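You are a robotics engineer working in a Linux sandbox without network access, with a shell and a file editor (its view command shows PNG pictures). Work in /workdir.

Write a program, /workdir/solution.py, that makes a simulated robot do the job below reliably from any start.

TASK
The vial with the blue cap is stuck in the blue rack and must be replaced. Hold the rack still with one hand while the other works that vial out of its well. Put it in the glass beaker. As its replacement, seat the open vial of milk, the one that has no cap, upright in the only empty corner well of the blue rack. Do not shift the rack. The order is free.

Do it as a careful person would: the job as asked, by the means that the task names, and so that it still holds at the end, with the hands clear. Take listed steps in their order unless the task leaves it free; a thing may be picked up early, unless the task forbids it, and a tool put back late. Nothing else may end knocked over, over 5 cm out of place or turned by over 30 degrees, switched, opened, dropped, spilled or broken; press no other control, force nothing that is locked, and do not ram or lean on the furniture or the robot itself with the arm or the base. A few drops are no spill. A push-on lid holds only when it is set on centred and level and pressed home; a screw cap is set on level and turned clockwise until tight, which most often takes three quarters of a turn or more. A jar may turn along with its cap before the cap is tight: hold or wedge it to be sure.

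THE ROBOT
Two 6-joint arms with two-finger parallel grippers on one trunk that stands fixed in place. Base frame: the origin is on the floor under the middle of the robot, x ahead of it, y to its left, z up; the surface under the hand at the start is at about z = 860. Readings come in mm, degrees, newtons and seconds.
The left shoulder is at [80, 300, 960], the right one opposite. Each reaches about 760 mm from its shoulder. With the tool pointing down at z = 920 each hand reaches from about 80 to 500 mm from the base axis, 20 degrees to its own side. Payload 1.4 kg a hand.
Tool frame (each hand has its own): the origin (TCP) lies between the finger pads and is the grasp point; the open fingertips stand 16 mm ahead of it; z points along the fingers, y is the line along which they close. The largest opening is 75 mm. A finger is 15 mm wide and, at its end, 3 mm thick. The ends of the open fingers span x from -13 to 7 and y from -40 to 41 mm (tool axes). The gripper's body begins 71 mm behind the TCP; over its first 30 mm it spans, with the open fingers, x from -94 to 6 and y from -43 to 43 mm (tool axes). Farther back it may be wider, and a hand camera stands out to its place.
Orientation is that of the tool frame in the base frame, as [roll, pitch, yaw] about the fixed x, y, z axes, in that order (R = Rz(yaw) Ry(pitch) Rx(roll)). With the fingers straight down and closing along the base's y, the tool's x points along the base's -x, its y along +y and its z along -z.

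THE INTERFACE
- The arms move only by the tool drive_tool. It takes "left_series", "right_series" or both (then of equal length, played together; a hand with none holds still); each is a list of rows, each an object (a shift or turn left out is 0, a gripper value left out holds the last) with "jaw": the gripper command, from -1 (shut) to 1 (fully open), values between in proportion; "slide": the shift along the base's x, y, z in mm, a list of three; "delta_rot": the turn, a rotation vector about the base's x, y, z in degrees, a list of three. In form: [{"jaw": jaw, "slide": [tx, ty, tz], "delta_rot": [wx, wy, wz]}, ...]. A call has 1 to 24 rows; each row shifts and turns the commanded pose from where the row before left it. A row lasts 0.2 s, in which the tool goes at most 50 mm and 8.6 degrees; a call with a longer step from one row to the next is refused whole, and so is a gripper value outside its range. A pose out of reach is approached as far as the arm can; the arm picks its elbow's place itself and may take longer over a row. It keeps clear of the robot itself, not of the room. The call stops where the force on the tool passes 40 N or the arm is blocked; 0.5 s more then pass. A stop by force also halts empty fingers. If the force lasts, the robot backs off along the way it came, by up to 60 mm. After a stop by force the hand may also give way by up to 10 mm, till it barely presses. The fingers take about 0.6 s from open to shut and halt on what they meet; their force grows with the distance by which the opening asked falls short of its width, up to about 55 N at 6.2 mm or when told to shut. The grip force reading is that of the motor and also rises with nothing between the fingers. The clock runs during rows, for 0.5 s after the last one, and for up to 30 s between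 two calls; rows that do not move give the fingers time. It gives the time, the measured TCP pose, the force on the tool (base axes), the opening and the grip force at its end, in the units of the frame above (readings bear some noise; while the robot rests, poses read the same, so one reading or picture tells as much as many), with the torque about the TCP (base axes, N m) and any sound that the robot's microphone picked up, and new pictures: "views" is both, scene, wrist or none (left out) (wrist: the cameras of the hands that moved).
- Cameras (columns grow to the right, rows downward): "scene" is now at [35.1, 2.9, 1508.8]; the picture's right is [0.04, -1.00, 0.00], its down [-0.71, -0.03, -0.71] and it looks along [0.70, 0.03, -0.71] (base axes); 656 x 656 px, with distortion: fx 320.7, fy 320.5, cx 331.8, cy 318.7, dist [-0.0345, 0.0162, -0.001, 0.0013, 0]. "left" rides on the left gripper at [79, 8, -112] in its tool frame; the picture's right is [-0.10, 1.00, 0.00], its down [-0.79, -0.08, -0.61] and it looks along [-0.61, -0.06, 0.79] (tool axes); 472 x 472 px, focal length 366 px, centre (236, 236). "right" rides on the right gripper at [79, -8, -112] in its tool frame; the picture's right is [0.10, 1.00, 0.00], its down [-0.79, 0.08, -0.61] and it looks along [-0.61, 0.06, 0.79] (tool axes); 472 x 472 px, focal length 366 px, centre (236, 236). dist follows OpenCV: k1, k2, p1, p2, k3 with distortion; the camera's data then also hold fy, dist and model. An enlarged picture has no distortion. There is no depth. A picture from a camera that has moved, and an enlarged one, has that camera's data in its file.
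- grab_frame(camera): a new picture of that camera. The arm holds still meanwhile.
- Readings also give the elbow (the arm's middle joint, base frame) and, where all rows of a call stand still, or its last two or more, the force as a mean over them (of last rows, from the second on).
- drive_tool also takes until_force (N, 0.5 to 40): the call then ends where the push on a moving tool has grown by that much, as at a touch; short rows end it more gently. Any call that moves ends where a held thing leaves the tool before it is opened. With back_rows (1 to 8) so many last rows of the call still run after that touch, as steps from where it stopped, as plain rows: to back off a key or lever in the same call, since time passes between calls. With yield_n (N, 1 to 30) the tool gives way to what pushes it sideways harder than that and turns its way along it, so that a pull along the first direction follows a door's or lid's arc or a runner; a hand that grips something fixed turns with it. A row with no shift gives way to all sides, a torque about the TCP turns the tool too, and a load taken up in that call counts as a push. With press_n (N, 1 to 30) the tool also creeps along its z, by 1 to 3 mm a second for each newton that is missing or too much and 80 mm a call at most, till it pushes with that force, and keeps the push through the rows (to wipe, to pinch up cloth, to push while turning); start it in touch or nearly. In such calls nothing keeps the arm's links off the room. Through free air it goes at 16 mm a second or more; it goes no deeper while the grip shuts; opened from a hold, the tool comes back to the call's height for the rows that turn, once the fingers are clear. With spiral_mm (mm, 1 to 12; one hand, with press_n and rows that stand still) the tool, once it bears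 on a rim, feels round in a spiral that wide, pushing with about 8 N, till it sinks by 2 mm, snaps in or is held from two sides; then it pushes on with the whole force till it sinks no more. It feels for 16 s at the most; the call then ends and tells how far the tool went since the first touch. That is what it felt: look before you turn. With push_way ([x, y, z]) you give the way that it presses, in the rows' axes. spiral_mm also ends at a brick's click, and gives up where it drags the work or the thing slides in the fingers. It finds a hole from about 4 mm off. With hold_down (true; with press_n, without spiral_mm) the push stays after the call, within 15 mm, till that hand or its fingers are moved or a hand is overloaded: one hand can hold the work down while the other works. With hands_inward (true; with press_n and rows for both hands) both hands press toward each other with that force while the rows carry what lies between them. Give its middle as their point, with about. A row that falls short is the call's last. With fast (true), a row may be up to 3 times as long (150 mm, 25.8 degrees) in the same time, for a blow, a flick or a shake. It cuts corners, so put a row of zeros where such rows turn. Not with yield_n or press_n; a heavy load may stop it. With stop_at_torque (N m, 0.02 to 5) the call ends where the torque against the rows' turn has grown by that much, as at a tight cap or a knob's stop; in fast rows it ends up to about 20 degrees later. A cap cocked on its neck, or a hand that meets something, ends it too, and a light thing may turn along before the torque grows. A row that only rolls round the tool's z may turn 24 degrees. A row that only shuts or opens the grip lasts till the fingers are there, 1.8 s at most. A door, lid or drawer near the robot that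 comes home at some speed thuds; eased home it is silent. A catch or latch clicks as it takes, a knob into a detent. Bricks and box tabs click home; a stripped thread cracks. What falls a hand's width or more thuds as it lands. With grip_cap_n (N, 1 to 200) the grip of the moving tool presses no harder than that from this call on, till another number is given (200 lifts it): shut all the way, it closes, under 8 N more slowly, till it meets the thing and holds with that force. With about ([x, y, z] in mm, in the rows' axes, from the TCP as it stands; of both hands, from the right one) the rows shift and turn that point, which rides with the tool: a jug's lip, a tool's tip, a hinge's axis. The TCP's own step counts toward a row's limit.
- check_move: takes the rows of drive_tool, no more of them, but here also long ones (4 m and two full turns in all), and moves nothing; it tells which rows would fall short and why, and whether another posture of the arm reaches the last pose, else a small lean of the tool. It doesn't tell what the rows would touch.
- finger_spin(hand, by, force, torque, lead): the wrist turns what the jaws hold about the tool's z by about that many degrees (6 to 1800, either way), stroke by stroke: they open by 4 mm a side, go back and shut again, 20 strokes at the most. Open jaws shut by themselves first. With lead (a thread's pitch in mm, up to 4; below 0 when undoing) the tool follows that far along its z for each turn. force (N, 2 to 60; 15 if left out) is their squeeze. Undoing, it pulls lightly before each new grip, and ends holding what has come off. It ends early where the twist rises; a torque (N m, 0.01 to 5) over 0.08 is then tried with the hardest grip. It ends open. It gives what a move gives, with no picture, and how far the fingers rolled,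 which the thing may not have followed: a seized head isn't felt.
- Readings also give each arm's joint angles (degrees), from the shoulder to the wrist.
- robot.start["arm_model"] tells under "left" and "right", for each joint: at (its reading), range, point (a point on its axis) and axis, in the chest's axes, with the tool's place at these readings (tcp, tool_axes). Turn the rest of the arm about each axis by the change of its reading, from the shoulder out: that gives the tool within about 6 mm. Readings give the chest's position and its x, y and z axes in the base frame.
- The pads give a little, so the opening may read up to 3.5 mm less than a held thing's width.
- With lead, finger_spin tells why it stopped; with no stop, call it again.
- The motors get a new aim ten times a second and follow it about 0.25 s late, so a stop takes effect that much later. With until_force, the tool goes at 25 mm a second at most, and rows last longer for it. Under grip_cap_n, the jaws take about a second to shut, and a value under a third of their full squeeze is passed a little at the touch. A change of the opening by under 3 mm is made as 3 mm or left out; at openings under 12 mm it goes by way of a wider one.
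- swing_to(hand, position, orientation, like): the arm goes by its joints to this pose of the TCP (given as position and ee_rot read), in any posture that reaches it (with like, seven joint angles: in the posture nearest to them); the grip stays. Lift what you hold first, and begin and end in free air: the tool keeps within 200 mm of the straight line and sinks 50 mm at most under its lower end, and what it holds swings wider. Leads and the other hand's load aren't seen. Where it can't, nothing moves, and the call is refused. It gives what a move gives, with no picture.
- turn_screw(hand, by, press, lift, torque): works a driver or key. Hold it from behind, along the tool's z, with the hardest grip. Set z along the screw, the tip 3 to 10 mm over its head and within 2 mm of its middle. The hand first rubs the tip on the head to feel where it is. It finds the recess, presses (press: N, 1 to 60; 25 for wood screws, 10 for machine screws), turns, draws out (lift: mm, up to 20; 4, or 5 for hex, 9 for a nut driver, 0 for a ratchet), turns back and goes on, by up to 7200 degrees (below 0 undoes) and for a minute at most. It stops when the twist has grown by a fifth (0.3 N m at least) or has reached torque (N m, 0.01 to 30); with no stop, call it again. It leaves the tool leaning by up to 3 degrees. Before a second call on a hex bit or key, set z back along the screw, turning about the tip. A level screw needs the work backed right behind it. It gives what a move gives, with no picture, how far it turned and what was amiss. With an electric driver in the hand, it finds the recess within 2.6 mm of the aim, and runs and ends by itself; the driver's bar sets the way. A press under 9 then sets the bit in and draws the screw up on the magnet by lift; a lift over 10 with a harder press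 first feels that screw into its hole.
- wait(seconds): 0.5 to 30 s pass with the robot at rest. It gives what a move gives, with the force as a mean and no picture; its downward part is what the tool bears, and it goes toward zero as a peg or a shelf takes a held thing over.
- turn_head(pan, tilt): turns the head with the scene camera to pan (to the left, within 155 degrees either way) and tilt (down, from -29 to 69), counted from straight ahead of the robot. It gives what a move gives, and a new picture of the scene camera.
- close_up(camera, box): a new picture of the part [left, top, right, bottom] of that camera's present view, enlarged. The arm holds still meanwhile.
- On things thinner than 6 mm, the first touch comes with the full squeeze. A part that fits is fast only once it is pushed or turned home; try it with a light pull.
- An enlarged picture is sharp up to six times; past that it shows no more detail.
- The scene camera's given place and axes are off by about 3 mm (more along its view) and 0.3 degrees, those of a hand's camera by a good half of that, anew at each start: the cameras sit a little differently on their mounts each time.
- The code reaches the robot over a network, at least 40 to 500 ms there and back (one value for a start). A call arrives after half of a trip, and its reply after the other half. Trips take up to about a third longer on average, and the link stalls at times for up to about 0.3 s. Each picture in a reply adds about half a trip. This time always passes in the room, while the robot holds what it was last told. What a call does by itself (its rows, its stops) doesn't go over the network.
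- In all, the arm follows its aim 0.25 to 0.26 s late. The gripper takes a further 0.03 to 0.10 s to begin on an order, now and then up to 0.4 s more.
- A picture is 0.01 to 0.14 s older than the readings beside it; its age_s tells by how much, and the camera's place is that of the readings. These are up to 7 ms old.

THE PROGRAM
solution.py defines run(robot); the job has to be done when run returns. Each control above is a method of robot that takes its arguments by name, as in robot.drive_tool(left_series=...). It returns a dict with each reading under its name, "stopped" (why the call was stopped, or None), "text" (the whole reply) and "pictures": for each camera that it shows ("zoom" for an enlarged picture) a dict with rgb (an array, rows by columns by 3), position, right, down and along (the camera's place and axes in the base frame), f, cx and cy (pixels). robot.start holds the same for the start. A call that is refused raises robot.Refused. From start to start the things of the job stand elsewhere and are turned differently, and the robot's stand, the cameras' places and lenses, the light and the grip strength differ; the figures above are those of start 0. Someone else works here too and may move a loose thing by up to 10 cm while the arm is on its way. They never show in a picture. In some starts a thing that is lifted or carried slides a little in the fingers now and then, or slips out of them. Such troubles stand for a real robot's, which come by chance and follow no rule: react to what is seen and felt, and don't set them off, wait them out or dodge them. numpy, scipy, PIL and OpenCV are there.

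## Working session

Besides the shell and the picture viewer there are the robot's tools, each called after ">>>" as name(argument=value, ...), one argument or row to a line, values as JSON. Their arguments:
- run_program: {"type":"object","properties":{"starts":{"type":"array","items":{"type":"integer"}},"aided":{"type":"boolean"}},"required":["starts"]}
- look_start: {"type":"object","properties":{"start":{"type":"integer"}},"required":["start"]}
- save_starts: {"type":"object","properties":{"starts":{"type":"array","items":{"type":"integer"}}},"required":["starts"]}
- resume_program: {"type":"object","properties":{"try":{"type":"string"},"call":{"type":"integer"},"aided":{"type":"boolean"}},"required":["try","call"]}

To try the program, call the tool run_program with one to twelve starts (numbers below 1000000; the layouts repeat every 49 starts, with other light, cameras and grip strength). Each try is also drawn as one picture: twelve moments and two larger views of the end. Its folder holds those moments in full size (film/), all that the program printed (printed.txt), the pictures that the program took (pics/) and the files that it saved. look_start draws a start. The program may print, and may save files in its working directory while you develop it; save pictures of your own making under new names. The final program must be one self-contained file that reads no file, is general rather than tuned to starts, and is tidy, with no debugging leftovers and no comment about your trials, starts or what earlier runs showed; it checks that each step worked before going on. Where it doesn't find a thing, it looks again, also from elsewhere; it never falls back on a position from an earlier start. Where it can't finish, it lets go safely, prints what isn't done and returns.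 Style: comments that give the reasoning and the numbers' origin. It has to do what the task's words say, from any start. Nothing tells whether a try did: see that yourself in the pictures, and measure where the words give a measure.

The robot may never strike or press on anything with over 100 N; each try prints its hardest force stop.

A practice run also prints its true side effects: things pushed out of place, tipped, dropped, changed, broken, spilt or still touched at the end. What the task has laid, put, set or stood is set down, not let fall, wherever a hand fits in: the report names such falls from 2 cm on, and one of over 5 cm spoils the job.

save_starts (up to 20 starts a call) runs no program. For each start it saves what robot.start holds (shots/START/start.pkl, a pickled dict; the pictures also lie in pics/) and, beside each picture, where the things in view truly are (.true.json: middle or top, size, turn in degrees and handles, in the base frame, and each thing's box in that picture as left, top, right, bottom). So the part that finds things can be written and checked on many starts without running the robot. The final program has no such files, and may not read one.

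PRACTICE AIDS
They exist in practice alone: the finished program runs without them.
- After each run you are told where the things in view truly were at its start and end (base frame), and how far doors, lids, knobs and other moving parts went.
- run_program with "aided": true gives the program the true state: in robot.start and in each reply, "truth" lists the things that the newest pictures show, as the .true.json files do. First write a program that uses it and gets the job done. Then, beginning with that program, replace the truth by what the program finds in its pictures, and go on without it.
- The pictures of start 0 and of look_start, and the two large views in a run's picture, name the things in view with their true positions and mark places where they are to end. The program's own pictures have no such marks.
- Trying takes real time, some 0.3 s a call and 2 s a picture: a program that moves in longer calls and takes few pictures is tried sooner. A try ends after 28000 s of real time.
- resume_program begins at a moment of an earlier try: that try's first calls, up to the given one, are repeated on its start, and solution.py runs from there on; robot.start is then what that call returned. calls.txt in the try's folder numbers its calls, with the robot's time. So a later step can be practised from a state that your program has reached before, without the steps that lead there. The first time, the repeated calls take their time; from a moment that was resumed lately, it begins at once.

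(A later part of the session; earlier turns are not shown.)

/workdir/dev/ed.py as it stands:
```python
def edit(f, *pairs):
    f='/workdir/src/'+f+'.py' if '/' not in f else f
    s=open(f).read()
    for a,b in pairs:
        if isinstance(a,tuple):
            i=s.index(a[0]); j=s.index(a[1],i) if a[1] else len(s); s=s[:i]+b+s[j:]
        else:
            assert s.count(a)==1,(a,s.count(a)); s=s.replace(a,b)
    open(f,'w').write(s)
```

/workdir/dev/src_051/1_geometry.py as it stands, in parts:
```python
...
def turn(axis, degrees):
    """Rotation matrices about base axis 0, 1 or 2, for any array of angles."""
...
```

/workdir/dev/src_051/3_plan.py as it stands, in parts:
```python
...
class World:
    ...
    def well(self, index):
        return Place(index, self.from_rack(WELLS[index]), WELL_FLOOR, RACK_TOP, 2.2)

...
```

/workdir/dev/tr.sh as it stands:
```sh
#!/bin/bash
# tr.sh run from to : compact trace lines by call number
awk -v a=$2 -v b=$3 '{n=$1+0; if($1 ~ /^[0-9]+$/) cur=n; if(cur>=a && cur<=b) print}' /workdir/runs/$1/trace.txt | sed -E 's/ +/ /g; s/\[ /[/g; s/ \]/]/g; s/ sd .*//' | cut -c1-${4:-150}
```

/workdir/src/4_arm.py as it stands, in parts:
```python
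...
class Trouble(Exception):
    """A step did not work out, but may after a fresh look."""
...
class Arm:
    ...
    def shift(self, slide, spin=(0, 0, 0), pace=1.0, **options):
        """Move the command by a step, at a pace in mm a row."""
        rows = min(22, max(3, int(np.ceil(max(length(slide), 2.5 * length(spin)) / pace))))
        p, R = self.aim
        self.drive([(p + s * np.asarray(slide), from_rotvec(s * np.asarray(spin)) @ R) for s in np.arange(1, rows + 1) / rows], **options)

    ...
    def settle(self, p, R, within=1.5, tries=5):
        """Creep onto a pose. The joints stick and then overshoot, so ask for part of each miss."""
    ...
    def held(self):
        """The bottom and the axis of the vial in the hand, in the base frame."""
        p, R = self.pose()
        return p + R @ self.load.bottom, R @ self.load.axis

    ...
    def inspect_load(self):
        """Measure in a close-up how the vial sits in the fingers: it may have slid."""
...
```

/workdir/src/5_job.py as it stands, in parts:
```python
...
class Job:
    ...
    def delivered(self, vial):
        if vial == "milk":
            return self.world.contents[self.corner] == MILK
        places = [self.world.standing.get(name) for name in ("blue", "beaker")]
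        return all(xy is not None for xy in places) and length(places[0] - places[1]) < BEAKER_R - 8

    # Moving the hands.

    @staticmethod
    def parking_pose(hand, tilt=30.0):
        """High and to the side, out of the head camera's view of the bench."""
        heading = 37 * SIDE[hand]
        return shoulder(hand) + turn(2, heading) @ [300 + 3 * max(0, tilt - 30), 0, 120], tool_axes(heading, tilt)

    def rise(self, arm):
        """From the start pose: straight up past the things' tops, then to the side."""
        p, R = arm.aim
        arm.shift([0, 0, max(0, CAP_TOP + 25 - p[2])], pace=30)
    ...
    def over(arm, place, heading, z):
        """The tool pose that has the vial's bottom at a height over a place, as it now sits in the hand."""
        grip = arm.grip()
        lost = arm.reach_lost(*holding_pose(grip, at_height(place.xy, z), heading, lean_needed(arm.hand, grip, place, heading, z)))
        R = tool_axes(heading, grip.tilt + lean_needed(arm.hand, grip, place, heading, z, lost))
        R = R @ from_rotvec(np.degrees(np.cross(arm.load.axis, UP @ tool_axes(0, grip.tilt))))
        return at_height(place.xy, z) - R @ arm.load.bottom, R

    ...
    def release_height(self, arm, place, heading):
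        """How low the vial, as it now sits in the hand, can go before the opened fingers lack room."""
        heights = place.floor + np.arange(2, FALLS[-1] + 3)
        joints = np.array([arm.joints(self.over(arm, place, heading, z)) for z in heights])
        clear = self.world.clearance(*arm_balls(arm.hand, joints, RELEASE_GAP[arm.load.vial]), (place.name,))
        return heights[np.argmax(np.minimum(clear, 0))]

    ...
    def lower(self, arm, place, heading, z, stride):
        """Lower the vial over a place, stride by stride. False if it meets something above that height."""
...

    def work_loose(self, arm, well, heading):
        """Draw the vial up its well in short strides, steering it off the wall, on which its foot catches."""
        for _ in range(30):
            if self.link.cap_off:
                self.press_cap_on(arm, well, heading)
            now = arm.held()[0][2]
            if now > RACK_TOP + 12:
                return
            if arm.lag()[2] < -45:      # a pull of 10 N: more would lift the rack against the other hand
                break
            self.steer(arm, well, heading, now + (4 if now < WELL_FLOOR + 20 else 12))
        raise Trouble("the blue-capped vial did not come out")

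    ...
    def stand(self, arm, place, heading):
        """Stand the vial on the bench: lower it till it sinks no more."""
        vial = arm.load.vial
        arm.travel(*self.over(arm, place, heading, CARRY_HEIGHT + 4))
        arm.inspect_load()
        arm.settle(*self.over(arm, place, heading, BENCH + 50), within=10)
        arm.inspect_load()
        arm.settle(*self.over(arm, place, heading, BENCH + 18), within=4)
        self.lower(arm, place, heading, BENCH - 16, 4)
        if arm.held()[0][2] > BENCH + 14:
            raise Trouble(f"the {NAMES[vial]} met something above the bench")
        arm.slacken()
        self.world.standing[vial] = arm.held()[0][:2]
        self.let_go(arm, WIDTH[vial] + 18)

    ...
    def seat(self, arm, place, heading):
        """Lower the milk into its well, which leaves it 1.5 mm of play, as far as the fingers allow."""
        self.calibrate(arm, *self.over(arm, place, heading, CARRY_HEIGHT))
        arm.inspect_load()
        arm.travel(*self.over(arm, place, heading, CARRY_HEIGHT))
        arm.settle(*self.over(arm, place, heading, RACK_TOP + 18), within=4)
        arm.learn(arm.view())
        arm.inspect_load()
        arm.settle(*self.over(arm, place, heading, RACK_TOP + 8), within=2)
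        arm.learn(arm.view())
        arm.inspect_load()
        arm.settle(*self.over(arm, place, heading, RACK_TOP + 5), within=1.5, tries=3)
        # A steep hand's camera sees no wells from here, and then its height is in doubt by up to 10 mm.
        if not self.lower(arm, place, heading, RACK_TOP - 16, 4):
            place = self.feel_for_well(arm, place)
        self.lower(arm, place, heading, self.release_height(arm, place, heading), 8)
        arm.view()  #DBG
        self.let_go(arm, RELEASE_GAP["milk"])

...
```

>>> run_program(
  starts=[14,3,8,20],
  aided=true,
)

```text
start 14: the program ran to its end; ended at 233 s after 118 calls; force stops 0; side effects: none; picture: runs/053_start14/film.png
truly, at the start (base frame, mm): sample rack middle [551.0, 196.0, 903.0], turned -10.0 degrees; lab beaker middle [601.0, -258.0, 907.0], turned 45.0 degrees; spare vial middle [528.0, -128.0, 898.0], turned -105.0 degrees; sample vial middle [404.0, 292.0, 923.0], turned 80.0 degrees; vial cap middle [404.0, 292.0, 958.0], turned 80.0 degrees; sample vial middle [450.0, 284.0, 923.0], turned 80.0 degrees; vial cap middle [450.0, 284.0, 958.0], turned 80.0 degrees; sample vial middle [495.0, 276.0, 923.0], turned 80.0 degrees; vial cap middle [495.0, 276.0, 958.0], turned 80.0 degrees; sample vial middle [540.0, 268.0, 923.0], turned 80.0 degrees; vial cap middle [540.0, 268.0, 958.0], turned 80.0 degrees; sample vial middle [380.0, 156.0, 923.0], turned 80.0 degrees; sample vial middle [586.0, 260.0, 923.0], turned 80.0 degrees; vial cap middle [380.0, 156.0, 958.0], turned 80.0 degrees; vial cap middle [586.0, 260.0, 958.0], turned 80.0 degrees; sample vial middle [631.0, 252.0, 923.0], turned 80.0 degrees
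truly, at the end (base frame, mm): sample rack middle [550.0, 196.0, 903.0], turned -10.0 degrees; lab beaker middle [601.0, -258.0, 907.0], turned 45.0 degrees; spare vial middle [696.0, 100.0, 923.0], turned -74.0 degrees; vial cap middle [404.0, 292.0, 958.0], turned 80.0 degrees; sample vial middle [404.0, 292.0, 923.0], turned 80.0 degrees; vial cap middle [449.0, 284.0, 958.0], turned 80.0 degrees; sample vial middle [449.0, 284.0, 923.0], turned 80.0 degrees; vial cap middle [495.0, 276.0, 958.0], turned 80.0 degrees; sample vial middle [495.0, 276.0, 923.0], turned 80.0 degrees; vial cap middle [540.0, 268.0, 958.0], turned 80.0 degrees; vial cap middle [380.0, 156.0, 958.0], turned 80.0 degrees; sample vial middle [540.0, 268.0, 923.0], turned 80.0 degrees; right bay front latch middle [642.0, 525.0, 984.0], turned to 90.0 degrees (shut 0.0, open 90.0); sample vial middle [380.0, 156.0, 923.0], turned 80.0 degrees; vial cap middle [585.0, 260.0, 958.0], turned 80.0 degrees; sample vial middle [585.0, 260.0, 923.0], turned 80.0 degrees
truly, parts that move: right bay front latch turns from 0 (shut) to 90 (open) degrees: 90 at the start, 90 to 90 on the way, 90 at the end; mixer switch turns from 0 (shut) to 60 (open) degrees: 0 at the start, 0 to 0 on the way, 0 at the end; right bench drawer slides from 0 (shut) to 360 (open) mm: 0 at the start, 0 to 0 on the way, 0 at the end; mixer cup slides from 0 (shut) to 4 (open) mm: -0 at the start, -0 to -0 on the way, -0 at the end; count button slides from 0 (shut) to 3 (open) mm: -0 at the start, -0 to -0 on the way, -0 at the end; left bay front latch turns from 0 (shut) to 90 (open) degrees: 90 at the start, 90 to 90 on the way, 90 at the end
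10> plan_routes L t65 a11 b62 s+0/+30 c52
FAKE miss [2.4 5.6]
Setback: the vial of milk did not go into its well.
76> plan_routes L t61 a8 b63 s+0/+30 c68
FAKE miss [-6.1  4. ]
!! 106 rack moved [-1.  0.  0.] 0.0
Done: both vials are seen in their places.

start 3: the program ran to its end; ended at 139 s after 77 calls; force stops 0; side effects: none; picture: runs/053_start3/film.png
truly, at the start (base frame, mm): sample rack middle [564.0, 126.0, 903.0], turned -1.0 degrees; spare vial middle [585.0, 56.0, 923.0], turned 89.0 degrees; lab beaker middle [618.0, -194.0, 907.0], turned -138.0 degrees; spare vial middle [520.0, -160.0, 898.0], turned 135.0 degrees; tray 5 rack front left well top [723.0, 53.0, 885.0], turned -1.0 degrees; sample vial middle [405.0, 199.0, 923.0], turned 89.0 degrees; sample vial middle [451.0, 198.0, 923.0], turned 89.0 degrees; vial cap middle [405.0, 199.0, 958.0], turned 89.0 degrees; vial cap middle [451.0, 198.0, 958.0], turned 89.0 degrees; sample vial middle [497.0, 197.0, 923.0], turned 89.0 degrees; vial cap middle [497.0, 197.0, 958.0], turned 89.0 degrees; vial cap middle [543.0, 196.0, 958.0], turned 89.0 degrees; vial cap middle [589.0, 194.0, 958.0], turned 89.0 degrees; sample vial middle [401.0, 61.0, 923.0], turned 89.0 degrees; vial cap middle [401.0, 61.0, 958.0], turned 89.0 degrees; vial cap middle [635.0, 193.0, 958.0], turned 89.0 degrees
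truly, at the end (base frame, mm): sample rack middle [562.0, 125.0, 903.0], turned -2.0 degrees; spare vial middle [583.0, 55.0, 923.0], turned 88.0 degrees; lab beaker middle [618.0, -194.0, 907.0], turned -138.0 degrees; spare vial middle [721.0, 48.0, 923.0], turned 144.0 degrees; tray 5 rack front left well top [721.0, 50.0, 885.0], turned -2.0 degrees; vial cap middle [404.0, 200.0, 958.0], turned 88.0 degrees; sample vial middle [404.0, 200.0, 923.0], turned 88.0 degrees; vial cap middle [450.0, 198.0, 958.0], turned 88.0 degrees; sample vial middle [450.0, 198.0, 923.0], turned 88.0 degrees; vial cap middle [496.0, 196.0, 958.0], turned 88.0 degrees; sample vial middle [496.0, 196.0, 923.0], turned 88.0 degrees; vial cap middle [542.0, 195.0, 958.0], turned 88.0 degrees; sample vial middle [542.0, 195.0, 923.0], turned 88.0 degrees; right bay front latch middle [692.0, 575.0, 984.0], turned to 90.0 degrees (shut 0.0, open 90.0); vial cap middle [588.0, 193.0, 958.0], turned 88.0 degrees; vial cap middle [399.0, 61.0, 958.0], turned 88.0 degrees
truly, parts that move: right bench drawer slides from 0 (shut) to 360 (open) mm: 0 at the start, 0 to 0 on the way, 0 at the end; mixer switch turns from 0 (shut) to 60 (open) degrees: 0 at the start, 0 to 0 on the way, 0 at the end; right bay front latch turns from 0 (shut) to 90 (open) degrees: 90 at the start, 90 to 90 on the way, 90 at the end; mixer cup slides from 0 (shut) to 4 (open) mm: -0 at the start, -0 to -0 on the way, -0 at the end
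10> plan_routes R t74 a11 b72 s+0/+0 c80
FAKE miss [-2.5 -7.8]
!! 64 rack moved [-1. -1.  0.] -1.0
!! 66 rack moved [-2. -1.  0.] -1.0
Done: both vials are seen in their places.

start 8: the program ran to its end; ended at 131 s after 69 calls; force stops 0; side effects: none; picture: runs/053_start8/film.png
truly, at the start (base frame, mm): sample rack middle [556.0, 228.0, 903.0], turned -25.0 degrees; lab beaker middle [619.0, -242.0, 907.0], turned -88.0 degrees; spare vial middle [506.0, -92.0, 898.0], turned -180.0 degrees; vial cap middle [438.0, 358.0, 958.0], turned 65.0 degrees; sample vial middle [438.0, 358.0, 923.0], turned 65.0 degrees; vial cap middle [381.0, 232.0, 958.0], turned 65.0 degrees; vial cap middle [480.0, 339.0, 958.0], turned 65.0 degrees; sample vial middle [381.0, 232.0, 923.0], turned 65.0 degrees; sample vial middle [480.0, 339.0, 923.0], turned 65.0 degrees; vial cap middle [522.0, 319.0, 958.0], turned 65.0 degrees; sample vial middle [522.0, 319.0, 923.0], turned 65.0 degrees; mixer switch middle [698.0, -90.0, 896.0], turned to 0.0 degrees (shut 0.0, open 60.0); right bench drawer middle [552.0, -13.0, 718.0], slid to 0.0 (shut 0.0, open 360.0); vial cap middle [564.0, 300.0, 958.0], turned 65.0 degrees; sample vial middle [564.0, 300.0, 923.0], turned 65.0 degrees; vortex mixer plug middle [778.0, -318.0, 935.0], turned 180.0 degrees
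truly, at the end (base frame, mm): sample rack middle [556.0, 228.0, 903.0], turned -25.0 degrees; lab beaker middle [619.0, -242.0, 907.0], turned -88.0 degrees; spare vial middle [671.0, 97.0, 923.0], turned -137.0 degrees; vial cap middle [438.0, 358.0, 958.0], turned 65.0 degrees; sample vial middle [438.0, 358.0, 923.0], turned 65.0 degrees; vial cap middle [480.0, 339.0, 958.0], turned 65.0 degrees; sample vial middle [480.0, 339.0, 923.0], turned 65.0 degrees; vial cap middle [381.0, 232.0, 958.0], turned 65.0 degrees; vial cap middle [522.0, 319.0, 958.0], turned 65.0 degrees; sample vial middle [381.0, 232.0, 923.0], turned 65.0 degrees; sample vial middle [522.0, 319.0, 923.0], turned 65.0 degrees; vial cap middle [564.0, 300.0, 958.0], turned 65.0 degrees; sample vial middle [564.0, 300.0, 923.0], turned 65.0 degrees; vial cap middle [606.0, 281.0, 958.0], turned 65.0 degrees; sample vial middle [606.0, 281.0, 923.0], turned 65.0 degrees; right bay front latch middle [692.0, 575.0, 984.0], turned to 90.0 degrees (shut 0.0, open 90.0)
truly, parts that move: mixer switch turns from 0 (shut) to 60 (open) degrees: 0 at the start, 0 to 0 on the way, 0 at the end; right bench drawer slides from 0 (shut) to 360 (open) mm: 0 at the start, 0 to 0 on the way, 0 at the end; right bay front latch turns from 0 (shut) to 90 (open) degrees: 90 at the start, 90 to 90 on the way, 90 at the end; mixer cup slides from 0 (shut) to 4 (open) mm: -0 at the start, -0 to -0 on the way, -0 at the end
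10> plan_routes L t65 a7 b70 s+0/+20 c33
FAKE miss [-5.3 -2.9]
Done: both vials are seen in their places.

start 20: the program ran to its end; ended at 121 s after 67 calls; force stops 0; side effects: none; picture: runs/053_start20/film.png
truly, at the start (base frame, mm): sample rack middle [569.0, 169.0, 903.0], turned -89.0 degrees; lab beaker middle [625.0, -255.0, 907.0], turned -61.0 degrees; spare vial middle [525.0, -174.0, 898.0], turned 161.0 degrees; tray 5 rack front left well top [502.0, 7.0, 885.0], turned -89.0 degrees; sample vial middle [498.0, 329.0, 923.0], turned 1.0 degrees; vial cap middle [498.0, 329.0, 958.0], turned 1.0 degrees; vial cap middle [500.0, 145.0, 958.0], turned 1.0 degrees; right bench drawer middle [552.0, -113.0, 718.0], slid to 0.0 (shut 0.0, open 360.0); mixer switch middle [698.0, -190.0, 896.0], turned to 0.0 degrees (shut 0.0, open 60.0); sample vial middle [637.0, 285.0, 923.0], turned 1.0 degrees; sample vial middle [636.0, 331.0, 923.0], turned 1.0 degrees; sample vial middle [637.0, 239.0, 923.0], turned 1.0 degrees; vial cap middle [637.0, 285.0, 958.0], turned 1.0 degrees; vial cap middle [636.0, 331.0, 958.0], turned 1.0 degrees; vial cap middle [637.0, 239.0, 958.0], turned 1.0 degrees; sample vial middle [638.0, 193.0, 923.0], turned 1.0 degrees
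truly, at the end (base frame, mm): sample rack middle [569.0, 169.0, 903.0], turned -89.0 degrees; lab beaker middle [625.0, -255.0, 907.0], turned -61.0 degrees; spare vial middle [500.0, 7.0, 923.0], turned 180.0 degrees; vial cap middle [498.0, 329.0, 958.0], turned 1.0 degrees; sample vial middle [498.0, 329.0, 923.0], turned 1.0 degrees; vial cap middle [636.0, 331.0, 958.0], turned 1.0 degrees; sample vial middle [636.0, 331.0, 923.0], turned 1.0 degrees; right bay front latch middle [692.0, 475.0, 984.0], turned to 90.0 degrees (shut 0.0, open 90.0); vial cap middle [637.0, 285.0, 958.0], turned 1.0 degrees; vial cap middle [500.0, 145.0, 958.0], turned 1.0 degrees; sample vial middle [637.0, 285.0, 923.0], turned 1.0 degrees; vial cap middle [637.0, 239.0, 958.0], turned 1.0 degrees; sample vial middle [637.0, 239.0, 923.0], turned 1.0 degrees
truly, parts that move: right bench drawer slides from 0 (shut) to 360 (open) mm: 0 at the start, 0 to 0 on the way, 0 at the end; mixer switch turns from 0 (shut) to 60 (open) degrees: 0 at the start, 0 to 0 on the way, 0 at the end; right bay front latch turns from 0 (shut) to 90 (open) degrees: 90 at the start, 90 to 90 on the way, 90 at the end; mixer cup slides from 0 (shut) to 4 (open) mm: -0 at the start, -0 to -0 on the way, -0 at the end
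10> plan_routes R t48 a5 b68 s+0/+0 c13
FAKE miss [-4.8  4.9]
Done: both vials are seen in their places.
```

```bash
cd /workdir; f(){ dev/tr.sh $1 $2 $3 170 | grep -v -E "head|find_|learn" | sed -E 's/^ ?([0-9]+) [0-9.]+ [LR] ([a-z_]+) \[[^]]*\]/\1 \2/; s/ F \[.*//; s/TRUE.*vial/TRUE/' ; }; echo 14; f 053_start14 36 72; echo; echo 3; f 053_start3 40 70
```

```text
14
 36 view seat TRUE[701.8 107.9 954.] t0
 37 fit milk [702.8 108.4 953.4] moved [1.1 0.1 0.] lean [-2. 0.3] 0.41 ERR [-0.3 0.5 -0.6] tilt 0
38 seat b[702.7 109.3 948.2] lag [-1. -0.3 2.8] [0.2 -0.2 -0.1]
39 seat b[701.1 108.8 946.3] lag [-1.6 -0.6 2.4] [0.3 0.1 -0.4]
40 lower b[701.6 108.1 944.] lag [-1.5 -1.3 4.1] [0.2 0.1 -0.4]
41 lower b[706.3 107.1 942.] lag [1.9 -2.3 6.1] [-0.1 -0.8 -0.2]
42 lower b[706.7 107.2 941.8] lag [3.8 -2.8 9.6] [-0.5 -1.8 -0.1]
43 lower b[706.5 107.4 941.3] lag [5.4 -3.2 12.8] [-0.8 -2.7 -0.]
44 lower b[703.1 108.5 941.] lag [4.8 -2.9 16.4] [-0.9 -2.8 -0.]
45 lower b[702.9 108.8 941.1] lag [4.9 -2.8 20.3] [-1. -3.2 0.2]
46 feel_for_ b[701.5 110.1 940.2] lag [2.2 -2. 15.3] [-0.7 -2.4 0.2]
47 feel_for_ b[702.2 110.8 940.9] lag [0.8 -3. 16.7] [-0.8 -2.4 0.1]
48 feel_for_ b[704.3 110.7 941.3] lag [3.9 -4.8 16.4] [-0.9 -2.7 0.2]
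49 feel_for_ b[703.4 110.6 941.2] lag [7.5 -3.8 15.7] [-1.3 -3.4 0.2]
50 feel_for_ b[700.8 108.1 941.5] lag [9.1 -2.1 16.2] [-1.4 -3.5 0.]
51 feel_for_ b[696.2 108.5 940.5] lag [4.5 1.2 15.] [-1. -2.5 0.]
52 feel_for_ b[702.4 106.4 940.6] lag [2.8 0.5 16.5] [-0.8 -2.4 0.3]
53 feel_for_ b[705.1 109. 941.] lag [1.9 -0.9 16.5] [-0.8 -2.4 0.4]
54 feel_for_ b[707.5 109.1 941.3] lag [5.2 -5.1 16.3] [-1. -3. 0.4]
55 feel_for_ b[703.7 110.8 941.8] lag [8.4 -5.9 16.1] [-1.5 -3.6 0.2]
56 feel_for_ b[698. 111. 941.2] lag [9.2 -3.2 15.2] [-1.4 -3.5 0.2]
57 feel_for_ b[693. 110.2 940.6] lag [4.8 1.9 15.4] [-0.9 -2.4 0.2]
58 feel_for_ b[700.7 106.5 940.7] lag [3.2 3.3 16.6] [-0.5 -2.2 0.4]
59 feel_for_ b[706.9 105.7 941.2] lag [2.9 0.8 17.] [-0.6 -2.3 0.5]
60 feel_for_ b[708.7 107.4 941.7] lag [4.2 -4.2 16.3] [-0.8 -2.7 0.5]
61 feel_for_ b[706. 109.5 941.5] lag [7.4 -7.9 15.4] [-1.6 -3.4 0.1]
62 feel_for_ b[698.9 112.2 941.4] lag [9.1 -6.4 15.6] [-1.7 -3.6 0.1]
63 feel_for_ b[695.9 109.8 941.] lag [9.2 -2.4 15.5] [-1.6 -3.4 -0.1]
64 feel_for_ b[693.8 109.6 940.8] lag [4. 3.6 15.8] [-0.6 -2.2 0.3]
65 feel_for_ b[704.4 104.9 941.2] lag [2.7 3.1 17.1] [-0.6 -2.3 0.4]
66 feel_for_ b[707.6 107.3 941.4] lag [1.4 -0.3 16.5] [-0.6 -2.3 0.5]
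67 feel_for_ b[707.7 108.8 941.5] lag [3.1 -6.2 15.7] [-1.1 -2.9 0.2]
68 feel_for_ b[703.8 112.7 941.6] lag [7.8 -7.1 15.7] [-1.7 -3.4 0.1]
69 feel_for_ b[695.5 113.5 941.4] lag [8.8 -2.7 15.6] [-1.5 -3.3 0.]
70 feel_for_ b[698.3 114.9 941.9] lag [2. 1.4 3.5] [-0. -0.7 0.2]
Setback: the vial of milk did not go into its well.
71 withdraw b[693.7 116.2 983.4] lag [-1.1 2. -1.4] [0.5 0.5 0.2]

3
 40 fit milk [728. 39.6 949.6] moved [-1.1 -0.6 -0.2] lean [-5.2 0.3] 0.29 ERR [-1.6 0.5 -0.5] tilt 5
41 seat b[728.5 40.1 944.] lag [-1.9 -1.5 1.3] [-0.2 0.5 -0.2]
42 seat b[729.5 40.9 946.1] lag [-1.3 -1.1 2.] [-0.2 0.3 -0.3]
43 lower b[730. 41.4 942.6] lag [-0.8 -0.7 2.4] [-0.2 -0.2 -0.3]
44 lower b[730.2 41.3 942.8] lag [-0.6 -0.6 6.3] [-0.1 -0.8 -0.4]
45 lower b[729.4 41.6 942.6] lag [-0.9 -0.2 9.8] [0. -1.1 -0.4]
46 lower b[730.6 40.8 942.2] lag [0. -0.9 13.2] [0.3 -1.6 -0.5]
47 lower b[730.8 41.6 941.7] lag [0.7 -0.5 16.3] [0.5 -2.2 -0.3]
48 feel_for_ b[731.2 40.4 941.7] lag [-0.2 -1. 16.1] [0.4 -2.1 -0.5]
49 feel_for_ b[730.6 42.4 941.7] lag [-0.7 -2.2 16.] [0.4 -2. -0.3]
50 feel_for_ b[730.7 43.2 942.] lag [2.1 -3.7 16.3] [0.4 -2.1 -0.3]
51 feel_for_ b[730.4 43.5 942.6] lag [5.7 -3.3 16.2] [1. -3.1 -0.3]
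52 feel_for_ b[725.8 41.2 942.6] lag [5.5 -1. 15.9] [1. -3.2 -0.3]
53 feel_for_ b[726.8 39.4 942.3] lag [3.8 1.6 15.7] [1. -3.2 -0.4]
54 feel_for_ b[725.5 37.2 941.6] lag [-1.5 0.9 15.7] [0.5 -2.1 -0.2]
55 feel_for_ b[731.7 41.4 941.3] lag [-1.7 0.4 15.9] [0.4 -1.8 -0.2]
56 feel_for_ b[731.5 44.6 941.5] lag [-0.3 -0.9 16.2] [0.4 -1.8 0.1]
57 feel_for_ b[732.6 45.8 942.4] lag [5.1 -1. 16.5] [1. -3. -0.1]
58 feel_for_ b[724.8 42.1 942.4] lag [5.3 -0. 15.8] [1.1 -3.2 -0.1]
59 feel_for_ b[724.3 37.9 942.2] lag [3.9 1.7 15.8] [1.1 -3.2 -0.3]
60 feel_for_ b[722.6 36.7 941.4] lag [-2.8 3.5 15.6] [0.6 -2.1 -0.]
61 feel_for_ b[732.8 40.1 941.1] lag [-3. 4. 15.9] [0.5 -1.8 0.1]
62 feel_for_ b[733.9 42.4 941.2] lag [-2.1 0.9 16.2] [0.6 -1.5 0.2]
63 feel_for_ b[733.9 47.6 940.3] lag [2.8 0.8 14.8] [1. -2.3 0.2]
!! 64 rack moved [-1. -1. 0.] -1.0
64 feel_for_ b[723.1 46.7 924.1] lag [3.5 3.4 0.1] [0.7 -1.3 0.2]
65 lower b[721.3 45. 923.7] lag [1.2 1.1 7.2] [1.1 -1.7 0.3]
!! 66 rack moved [-2. -1. 0.] -1.0
66 lower b[720.4 44.1 918.6] lag [-0. -0.2 10.2] [0.8 -1.2 0.1]
67 lower b[720.8 44.6 906.5] lag [-0.6 -0.9 6.2] [0.6 -0.7 -0.1]
68 lower b[720.9 44.7 897.4] lag [-1.3 -1.7 5.1] [0.4 -0.4 -0.4]
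69 lower b[721.9 45. 887.5] lag [-0.8 -2.1 1.6] [-0. 0.3 -0.5]
 70 view seat TRUE[724.5 45.5 888.] t2
```

```bash
cd /workdir/dev; cat > e1.py <<'EOF'
from ed import edit
edit('5_job',
(("        arm.inspect_load()\n        arm.settle(*self.over(arm, place, heading, RACK_TOP + 5), within=1.5, tries=3)","        self.lower(arm, place, heading, self.release_height(arm, place, heading), 8)"),
'''        place = self.enter_well(arm, place, heading)
'''),
(('''    @staticmethod
    def feel_for_well''','    def work_loose(self'),'''    def enter_well(self, arm, well, heading):
        """Get the vial's foot into a well, trying a little to each side if it meets the rim. Gives the well as felt.

        A steep hand's camera sees no wells from here, which leaves its place in doubt by 7 mm and its height by 10.
        """
        stops = []      # the heights at which the vial has stopped: the highest is the rim's
        for aside in ((0, 0), (0, 6), (0, -6), (5, 3), (-5, -3), (5, -3), (-5, 3), (0, 0)):
            tried, rim = well._replace(xy=well.xy + turn(2, heading)[:2, :2] @ aside), max(stops, default=RACK_TOP - 4)
            arm.inspect_load()
            arm.settle(*self.over(arm, tried, heading, max(rim, RACK_TOP) + 5), within=1.5, tries=3)
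            self.lower(arm, tried, heading, rim - 12, 4)
            foot = arm.held()[0]
            if foot[2] < rim - 10:
                return well._replace(xy=foot[:2])
            stops.append(foot[2])
            arm.shift(36 * UP, pace=5)
        raise Trouble("the vial of milk did not go into its well")

'''))
EOF
python e1.py; cd ..; sed -n '/def seat/,/def tip_in/p' src/5_job.py
```

```text
    def seat(self, arm, place, heading):
        """Lower the milk into its well, which leaves it 1.5 mm of play, as far as the fingers allow."""
        self.calibrate(arm, *self.over(arm, place, heading, CARRY_HEIGHT))
        arm.inspect_load()
        arm.travel(*self.over(arm, place, heading, CARRY_HEIGHT))
        arm.settle(*self.over(arm, place, heading, RACK_TOP + 18), within=4)
        arm.learn(arm.view())
        arm.inspect_load()
        arm.settle(*self.over(arm, place, heading, RACK_TOP + 8), within=2)
        arm.learn(arm.view())
        place = self.enter_well(arm, place, heading)
        self.lower(arm, place, heading, self.release_height(arm, place, heading), 8)
        arm.view()  #DBG
        self.let_go(arm, RELEASE_GAP["milk"])

    def tip_in(self, arm, place, heading):
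```

>>> run_program(
  starts=[14,3,13,210],
  aided=true,
)

```text
start 14: the program ran to its end; ended at 562 s after 255 calls; force stops 1, the hardest at 40 N; side effects: none; picture: runs/054_start14/film.png
truly, at the start (base frame, mm): sample rack middle [551.0, 196.0, 903.0], turned -10.0 degrees; lab beaker middle [601.0, -258.0, 907.0], turned 45.0 degrees; spare vial middle [528.0, -128.0, 898.0], turned -105.0 degrees; sample vial middle [404.0, 292.0, 923.0], turned 80.0 degrees; vial cap middle [404.0, 292.0, 958.0], turned 80.0 degrees; sample vial middle [450.0, 284.0, 923.0], turned 80.0 degrees; vial cap middle [450.0, 284.0, 958.0], turned 80.0 degrees; sample vial middle [495.0, 276.0, 923.0], turned 80.0 degrees; vial cap middle [495.0, 276.0, 958.0], turned 80.0 degrees; sample vial middle [540.0, 268.0, 923.0], turned 80.0 degrees; vial cap middle [540.0, 268.0, 958.0], turned 80.0 degrees; sample vial middle [380.0, 156.0, 923.0], turned 80.0 degrees; sample vial middle [586.0, 260.0, 923.0], turned 80.0 degrees; vial cap middle [380.0, 156.0, 958.0], turned 80.0 degrees; vial cap middle [586.0, 260.0, 958.0], turned 80.0 degrees; sample vial middle [631.0, 252.0, 923.0], turned 80.0 degrees
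truly, at the end (base frame, mm): sample rack middle [551.0, 196.0, 903.0], turned -10.0 degrees; spare vial middle [562.0, 124.0, 923.0], turned 80.0 degrees; lab beaker middle [601.0, -258.0, 907.0], turned 45.0 degrees; spare vial middle [682.0, 104.0, 959.0], turned -45.0 degrees; vial cap middle [404.0, 292.0, 958.0], turned 80.0 degrees; sample vial middle [404.0, 292.0, 923.0], turned 80.0 degrees; vial cap middle [450.0, 284.0, 958.0], turned 80.0 degrees; sample vial middle [450.0, 284.0, 923.0], turned 80.0 degrees; vial cap middle [495.0, 276.0, 958.0], turned 80.0 degrees; sample vial middle [495.0, 276.0, 923.0], turned 80.0 degrees; vial cap middle [540.0, 268.0, 958.0], turned 80.0 degrees; vial cap middle [380.0, 156.0, 958.0], turned 80.0 degrees; sample vial middle [540.0, 268.0, 923.0], turned 80.0 degrees; right bay front latch middle [642.0, 525.0, 984.0], turned to 90.0 degrees (shut 0.0, open 90.0); sample vial middle [380.0, 156.0, 923.0], turned 80.0 degrees; vial cap middle [586.0, 260.0, 958.0], turned 80.0 degrees
truly, parts that move: right bay front latch turns from 0 (shut) to 90 (open) degrees: 90 at the start, 90 to 90 on the way, 90 at the end; mixer switch turns from 0 (shut) to 60 (open) degrees: 0 at the start, 0 to 0 on the way, 0 at the end; right bench drawer slides from 0 (shut) to 360 (open) mm: 0 at the start, 0 to 0 on the way, 0 at the end; mixer cup slides from 0 (shut) to 4 (open) mm: -0 at the start, -0 to -0 on the way, -0 at the end; count button slides from 0 (shut) to 3 (open) mm: -0 at the start, -0 to -0 on the way, -0 at the end; kitchen scale tare button slides from 0 (shut) to 2 (open) mm: -0 at the start, -0 to -0 on the way, -0 at the end; middle bench drawer slides from 0 (shut) to 360 (open) mm: 0 at the start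, 0 to 0 on the way, 0 at the end
10> plan_routes L t65 a11 b62 s+0/+30 c52
FAKE miss [ 6.5 -2.8]
81> plan_routes R t74 a11 b72 s+0/+0 c91
Setback: the vial of milk is not where it was.
110> plan_routes R t74 a11 b72 s+0/+0 c97
Setback: the vial of milk is not where it was.
134> plan_routes R t74 a11 b72 s-20/+0 c115
Setback: the vial of milk is not where it was.
158> plan_routes R t74 a11 b72 s+20/+0 c126
!! 165 STOPPED stopped in row 9 (right hand): the force on the tool passed its limit at 40 N (the readings are from after the stop); the commanded pos
Setback: the right hand was stopped: stopped in row 9 (right hand): the force on the tool passed its limit at 40 N (the readings are from after the st
183> plan_routes R t74 a11 b72 s+0/+0 c143
Setback: the vial of milk is not where it was.
207> plan_routes R t74 a11 b72 s-20/+0 c159
Setback: the vial of milk is not where it was.
231> plan_routes R t74 a11 b72 s+20/+0 c168
Setback: the vial of milk is not where it was.
Not done: the vial of milk is not in the corner well.

start 3: the program ran to its end; ended at 209 s after 125 calls; force stops 0; side effects: none; picture: runs/054_start3/film.png
truly, at the start (base frame, mm): sample rack middle [564.0, 126.0, 903.0], turned -1.0 degrees; spare vial middle [585.0, 56.0, 923.0], turned 89.0 degrees; lab beaker middle [618.0, -194.0, 907.0], turned -138.0 degrees; spare vial middle [520.0, -160.0, 898.0], turned 135.0 degrees; tray 5 rack front left well top [723.0, 53.0, 885.0], turned -1.0 degrees; sample vial middle [405.0, 199.0, 923.0], turned 89.0 degrees; sample vial middle [451.0, 198.0, 923.0], turned 89.0 degrees; vial cap middle [405.0, 199.0, 958.0], turned 89.0 degrees; vial cap middle [451.0, 198.0, 958.0], turned 89.0 degrees; sample vial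 middle [497.0, 197.0, 923.0], turned 89.0 degrees; vial cap middle [497.0, 197.0, 958.0], turned 89.0 degrees; vial cap middle [543.0, 196.0, 958.0], turned 89.0 degrees; vial cap middle [589.0, 194.0, 958.0], turned 89.0 degrees; sample vial middle [401.0, 61.0, 923.0], turned 89.0 degrees; vial cap middle [401.0, 61.0, 958.0], turned 89.0 degrees; vial cap middle [635.0, 193.0, 958.0], turned 89.0 degrees
truly, at the end (base frame, mm): sample rack middle [564.0, 126.0, 903.0], turned -1.0 degrees; lab beaker middle [618.0, -194.0, 907.0], turned -138.0 degrees; spare vial middle [721.0, 53.0, 923.0], turned 141.0 degrees; tray 5 rack front left well top [723.0, 53.0, 885.0], turned -1.0 degrees; vial cap middle [405.0, 199.0, 958.0], turned 89.0 degrees; sample vial middle [405.0, 199.0, 923.0], turned 89.0 degrees; vial cap middle [451.0, 198.0, 958.0], turned 89.0 degrees; sample vial middle [451.0, 198.0, 923.0], turned 89.0 degrees; vial cap middle [497.0, 197.0, 958.0], turned 89.0 degrees; sample vial middle [497.0, 197.0, 923.0], turned 89.0 degrees; vial cap middle [543.0, 195.0, 958.0], turned 89.0 degrees; right bay front latch middle [692.0, 575.0, 984.0], turned to 90.0 degrees (shut 0.0, open 90.0); vial cap middle [589.0, 194.0, 958.0], turned 89.0 degrees; vial cap middle [401.0, 61.0, 958.0], turned 89.0 degrees
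truly, parts that move: right bench drawer slides from 0 (shut) to 360 (open) mm: 0 at the start, 0 to 0 on the way, 0 at the end; mixer switch turns from 0 (shut) to 60 (open) degrees: 0 at the start, 0 to 0 on the way, 0 at the end; right bay front latch turns from 0 (shut) to 90 (open) degrees: 90 at the start, 90 to 90 on the way, 90 at the end; mixer cup slides from 0 (shut) to 4 (open) mm: -0 at the start, -0 to -0 on the way, -0 at the end
10> plan_routes R t74 a11 b72 s+0/+0 c80
FAKE miss [-6.9  2.2]
Done: both vials are seen in their places.

start 13: the program ran to its end; ended at 390 s after 227 calls; force stops 0; side effects: none; picture: runs/054_start13/film.png
truly, at the start (base frame, mm): sample rack middle [585.0, 127.0, 903.0], turned 19.0 degrees; lab beaker middle [575.0, -257.0, 907.0], turned -121.0 degrees; spare vial middle [429.0, -140.0, 898.0], turned 174.0 degrees; sample vial middle [410.0, 140.0, 923.0], turned 109.0 degrees; vial cap middle [454.0, 155.0, 958.0], turned 109.0 degrees; vial cap middle [410.0, 140.0, 958.0], turned 109.0 degrees; vial cap middle [497.0, 170.0, 958.0], turned 109.0 degrees; vial cap middle [541.0, 185.0, 958.0], turned 109.0 degrees; vial cap middle [584.0, 200.0, 958.0], turned 109.0 degrees; vial cap middle [628.0, 215.0, 958.0], turned 109.0 degrees; vial cap middle [671.0, 230.0, 958.0], turned 109.0 degrees; sample vial middle [455.0, 9.0, 923.0], turned 109.0 degrees; vial cap middle [455.0, 9.0, 958.0], turned 109.0 degrees; vial cap middle [715.0, 245.0, 958.0], turned 109.0 degrees; right bench drawer middle [552.0, -63.0, 718.0], slid to 0.0 (shut 0.0, open 360.0); vial cap middle [629.0, 69.0, 958.0], turned 109.0 degrees
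truly, at the end (base frame, mm): sample rack middle [585.0, 127.0, 903.0], turned 19.0 degrees; spare vial middle [629.0, 69.0, 923.0], turned 109.0 degrees; lab beaker middle [575.0, -257.0, 907.0], turned -121.0 degrees; spare vial middle [445.0, 246.0, 898.0], turned -156.0 degrees; vial cap middle [410.0, 140.0, 958.0], turned 109.0 degrees; vial cap middle [454.0, 155.0, 958.0], turned 109.0 degrees; vial cap middle [497.0, 170.0, 958.0], turned 109.0 degrees; sample vial middle [410.0, 140.0, 923.0], turned 109.0 degrees; vial cap middle [541.0, 185.0, 958.0], turned 109.0 degrees; sample vial middle [541.0, 185.0, 923.0], turned 109.0 degrees; right bay front latch middle [692.0, 525.0, 984.0], turned to 90.0 degrees (shut 0.0, open 90.0); vial cap middle [584.0, 200.0, 958.0], turned 109.0 degrees; sample vial middle [584.0, 200.0, 923.0], turned 109.0 degrees; vial cap middle [628.0, 215.0, 958.0], turned 109.0 degrees; sample vial middle [628.0, 215.0, 923.0], turned 109.0 degrees
truly, parts that move: right bench drawer slides from 0 (shut) to 360 (open) mm: 0 at the start, 0 to 0 on the way, 0 at the end; mixer switch turns from 0 (shut) to 60 (open) degrees: 0 at the start, 0 to 0 on the way, 0 at the end; right bay front latch turns from 0 (shut) to 90 (open) degrees: 90 at the start, 90 to 90 on the way, 90 at the end; mixer cup slides from 0 (shut) to 4 (open) mm: -0 at the start, -0 to -0 on the way, -0 at the end; count button slides from 0 (shut) to 3 (open) mm: -0 at the start, -0 to -0 on the way, -0 at the end
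10> plan_routes NONE
10> plan_routes L t54 a10 b76 s+0/+0 c-51
29> plan_routes NONE
29> plan_routes L t49 a3 b72 s+0/+0 c0 > L t54 a10 b76 s+0/+0 c-52
Setback: the vial of milk is not seen standing anywhere.
Setback: the vial of milk is not seen standing anywhere.
Setback: the vial of milk is not seen standing anywhere.
Setback: the vial of milk is not seen standing anywhere.
Setback: the vial of milk is not seen standing anywhere.
Setback: the vial of milk is not seen standing anywhere.
Setback: the vial of milk is not seen standing anywhere.
Not done: the vial of milk is not in the corner well.

start 210: the program ran to its end; ended at 126 s after 78 calls; force stops 0; side effects: none; picture: runs/054_start210/film.png
truly, at the start (base frame, mm): sample rack middle [551.0, 196.0, 903.0], turned -10.0 degrees; spare vial middle [562.0, 124.0, 923.0], turned 80.0 degrees; lab beaker middle [601.0, -258.0, 907.0], turned 45.0 degrees; spare vial middle [528.0, -128.0, 898.0], turned -105.0 degrees; sample vial middle [404.0, 292.0, 923.0], turned 80.0 degrees; vial cap middle [404.0, 292.0, 958.0], turned 80.0 degrees; sample vial middle [450.0, 284.0, 923.0], turned 80.0 degrees; vial cap middle [450.0, 284.0, 958.0], turned 80.0 degrees; sample vial middle [495.0, 276.0, 923.0], turned 80.0 degrees; vial cap middle [495.0, 276.0, 958.0], turned 80.0 degrees; sample vial middle [540.0, 268.0, 923.0], turned 80.0 degrees; vial cap middle [540.0, 268.0, 958.0], turned 80.0 degrees; sample vial middle [380.0, 156.0, 923.0], turned 80.0 degrees; sample vial middle [586.0, 260.0, 923.0], turned 80.0 degrees; vial cap middle [380.0, 156.0, 958.0], turned 80.0 degrees; vial cap middle [586.0, 260.0, 958.0], turned 80.0 degrees
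truly, at the end (base frame, mm): sample rack middle [551.0, 196.0, 903.0], turned -10.0 degrees; lab beaker middle [601.0, -258.0, 907.0], turned 45.0 degrees; spare vial middle [697.0, 99.0, 923.0], turned -52.0 degrees; vial cap middle [404.0, 292.0, 958.0], turned 80.0 degrees; sample vial middle [404.0, 292.0, 923.0], turned 80.0 degrees; vial cap middle [450.0, 284.0, 958.0], turned 80.0 degrees; sample vial middle [450.0, 284.0, 923.0], turned 80.0 degrees; vial cap middle [495.0, 276.0, 958.0], turned 80.0 degrees; sample vial middle [495.0, 276.0, 923.0], turned 80.0 degrees; vial cap middle [540.0, 268.0, 958.0], turned 80.0 degrees; vial cap middle [380.0, 156.0, 958.0], turned 80.0 degrees; sample vial middle [540.0, 268.0, 923.0], turned 80.0 degrees; sample vial middle [380.0, 156.0, 923.0], turned 80.0 degrees; right bay front latch middle [642.0, 525.0, 984.0], turned to 90.0 degrees (shut 0.0, open 90.0); vial cap middle [586.0, 260.0, 958.0], turned 80.0 degrees; sample vial middle [586.0, 260.0, 923.0], turned 80.0 degrees
truly, parts that move: mixer switch turns from 0 (shut) to 60 (open) degrees: 0 at the start, 0 to 0 on the way, 0 at the end; right bench drawer slides from 0 (shut) to 360 (open) mm: 0 at the start, 0 to 0 on the way, 0 at the end; right bay front latch turns from 0 (shut) to 90 (open) degrees: 90 at the start, 90 to 90 on the way, 90 at the end; mixer cup slides from 0 (shut) to 4 (open) mm: -0 at the start, -0 to -0 on the way, -0 at the end
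10> plan_routes L t68 a11 b69 s+0/+30 c54
FAKE miss [-3.2 -7.4]
Done: both vials are seen in their places.
```

```bash
cd /workdir; f(){ dev/tr.sh $1 $2 $3 170 | grep -v -E "head|learn" | sed -E 's/^ ?([0-9]+) [0-9.]+ ([LR]) ([a-z_]+) (\[[^]]*\]) b/\1 \2 \3 b/; s/ F \[.*gap/ gap/; s/TRUE.*vial/TRUE/' ; }; echo 14; f 054_start14 34 90; echo; echo 13; f 054_start13 50 72 | tail -32
```

```text
14
34 L seat b[707.6 101.6 948.8] lag [-1.9 -1. 3.8] [0.1 -0.1 -0.4] gap 32.2 26
 35 view seat TRUE[706.8 100. 951.] t1
 36 fit milk [709.3 100.3 950.7] moved [1.4 -0.1 -0.5] lean [-4.1 0.5] 0.42 ERR [-0.2 0.1 -0.4] tilt 1
37 L enter_wel b[708.7 100.7 948.5] lag [-1.4 -1.2 4.9] [0. -0.1 -0.6] gap 32.2 27
38 L enter_wel b[708.9 101.3 948.] lag [-0.8 -1.1 6.] [-0.1 -0.3 -0.7] gap 32.2 26
39 L enter_wel b[707. 102.2 945.6] lag [-1.3 -0.6 4.9] [-0.1 0. -0.7] gap 32.2 26
40 L lower b[707.6 101.6 941.6] lag [-1. -1.1 4.9] [0. 0.1 -0.6] gap 32.2 26
41 L lower b[713.6 101. 941.7] lag [2.6 -1.2 8.8] [-0.4 -1.6 -0.3] gap 32.2 26
42 L lower b[707.5 102.9 940.9] lag [0.6 -0.1 11.6] [-0.2 -1.3 -0.2] gap 32.2 26
43 L lower b[707.8 102.7 940.8] lag [0.4 0.3 15.4] [-0.1 -1.8 0.1] gap 32.2 26
44 L lower b[708.9 100.9 940.4] lag [1.2 -0.7 19.1] [-0.4 -2.1 0.2] gap 32.2 27
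45 L enter_wel b[706.6 101.9 963.9] lag [3. -1.2 8.4] [-0.6 -1.7 -0.1] gap 32.2 26
 46 fit milk [697.6 105.4 949.6] moved [-8. 5.4 -14.3] lean [2.9 -1.6] 0.40 ERR [8. -5.2 6.6] tilt 4
47 L enter_wel b[696.3 107.4 935.5] lag [-0.7 -1.5 -3.8] [0.3 0.9 -0.1] gap 32.2 27
48 L enter_wel b[703.5 107.3 933.3] lag [0.4 -1.8 -12.7] [0.6 1.6 -0.2] gap 32.2 26
49 L enter_wel b[704.5 107. 939.8] lag [-0.6 -2.2 -14.4] [0.7 1.8 -0.4] gap 32.2 26
50 L lower b[706.1 106.5 935.] lag [-0.3 -2.9 -15.1] [0.6 1.8 -0.5] gap 32.2 26
51 L lower b[705.4 107.9 933.3] lag [-1.2 -2. -12.8] [0.6 1.9 -0.6] gap 32.2 26
52 L lower b[706.1 106.9 928.8] lag [-1.3 -2.8 -13.2] [0.6 1.8 -0.6] gap 32.2 26
53 L lower b[710.2 106.3 927.2] lag [1.3 -2.8 -6.7] [0.2 0.9 -0.6] gap 32.2 26
54 L lower b[710.7 106.1 926.9] lag [2.3 -2.6 0.9] [-0.4 -0.5 -0.5] gap 32.2 27
55 L lower b[710.3 106.5 926.3] lag [3.4 -2.3 8.1] [-0.7 -1.4 -0.4] gap 32.2 27
56 L lower b[710.1 106.8 925.8] lag [4.4 -1.9 15.4] [-1. -2.4 -0.2] gap 32.2 27
 57 view seat TRUE[714.8 104. 942.] t4
 58 117.2 L let_go [698.2 104.2 999.3] lag [2.1 -0.7 11.5] [-0.5 -1.4 -0.1] gap 41.2 0
 59 119.1 L back_off [695.5 105.2 1014.3] lag [-0.5 0.4 8.2] [-0.1 -0.7 -0.2] gap 41.2 0
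 60 121.3 L back_off [682. 103.7 1067.2] lag [1.8 2.9 8.5] [-0.2 -0.7 -0.3] gap 41.2 0
 62 128.2 L park [301.9 483.2 1082.1] lag [2.2 2.6 2.3] [0.3 -0.3 -0.2] gap 41.2 0
 find_beaker [606.6 -255.6] 0.88
 find_milk [750.2 -393.3] 0.64
 find_milk [719. 361.5] 0.53
 find_milk [747.9 -385.] 0.61
 find_milk [684.5 347.8] 0.64
 find_milk [683.6 350.8] 0.57
 find_milk [757.8 -392.8] 0.66
 75 148.8 L searches [459.9 141.5 1140.9] lag [12.2 -2.9 10.] [-1.5 -3.5 0.2] gap 41.2 0
 76 view searches TRUE[684.8 106. 921.] t54
 77 155.6 L park [300. 481.7 1082.1] lag [0.4 1.2 2.1] [-0.2 0.4 -0.5] gap 41.2 0
 find_milk [695.8 -73.3] 0.36
 78 161.1 R searches [484.3 -131.5 1142.2] lag [1.3 -0.7 -6.4] [-0.1 0.9 -0.1] gap 75.0 0
 79 view searches TRUE[684.8 106. 921.] t54
 80 167.5 R park [301.1 -479.7 1079.3] lag [1.5 0.8 -0.7] [0.2 0.2 0.] gap 75.0 0
 find_milk [689. -175.9] 0.43
81> plan_routes R t74 a11 b72 s+0/+0 c91
 83 179.0 R calibrate [422.1 63.8 1046.] lag [-1.4 -2.9 3.2] [0. 0.3 -0.3] gap 63.9 0
 84 view calibrate TRUE[684.8 106. 921.] t54
 85 186.4 R face [628. -372.6 980.7] lag [0.9 2.8 -6.5] [-0.1 0.8 0.2] gap 63.9 0
 86 view face TRUE[684.8 106. 921.] t54
 86 fit milk [764.1 -367.3 899.6] moved [2.9 26.1 39.6] lean [-0.2 0.1] 0.26 ERR [140.6 -458.8 -21.4] tilt 54
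 87 191.5 R face [626.9 -376.2 992.] lag [-0.4 -0.8 5.] [0.2 -0.5 0.5] gap 63.9 0
 88 view face TRUE[684.8 106. 921.] t54
 88 fit milk [772.3 -372.8 893.8] moved [1.9 24.6 33.8] lean [0.2 0.1] 0.24 ERR [326.5 -361.2 -27.2] tilt 54
 89 196.4 R face [568.3 -366.4 978.7] lag [0.7 1.1 -8.4] [0.4 1. -0.2] gap 63.9 0
 90 view face TRUE[684.8 106. 921.] t54
 90 fit milk [779.1 -367.8 889.1] moved [17.9 27.6 29.1] lean [0. 0.] 0.23 ERR [155.4 -457.5 -31.9] tilt 54
Setback: the vial of milk is not where it was.

13
 50 87.4 L back_off [432.1 247.5 1002.2] lag [0. -0.2 -3.8] [0.1 0.4 -0.1] gap 52.5 0
 51 91.0 L park [298.8 478.4 1079.5] lag [-0.8 -2.1 -0.5] [0.2 -0.2 -0.2] gap 52.5 0
 find_beaker [581.6 -263.2] 1.01
 find_milk [418.4 187.4] 0.55
 find_milk [809.4 -399.2] 0.62
 find_milk [744.1 343.7] 0.63
 find_milk [808.9 -400.2] 0.62
 find_milk [744.8 346.4] 0.63
 find_milk [744.3 344.] 0.64
 find_milk [810. -400.9] 0.63
 65 106.6 L searches [482.6 240. 1138.9] lag [5.1 0. 5.6] [-0.4 -1.8 0.2] gap 52.5 0
 66 view searches TRUE[453.9 242.8 860.] t0
 67 113.0 L park [300. 479.1 1081.] lag [0.4 -1.4 1.] [-0.1 0.2 -0.5] gap 52.5 0
 find_milk [648. 374.3] 0.23
 69 119.4 R searches [330.9 68.9 1141.8] lag [3. 0.4 -6.8] [-0.7 0.6 -0.2] gap 75.0 0
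 70 view searches TRUE[453.9 242.8 860.] t0
 72 126.9 R park [299.7 -479.7 1079.] lag [0.1 0.8 -1.] [0.2 0.2 0.3] gap 75.0 0
 find_milk [461.6 240.5] 0.60
Setback: the vial of milk is not seen standing anywhere.
```

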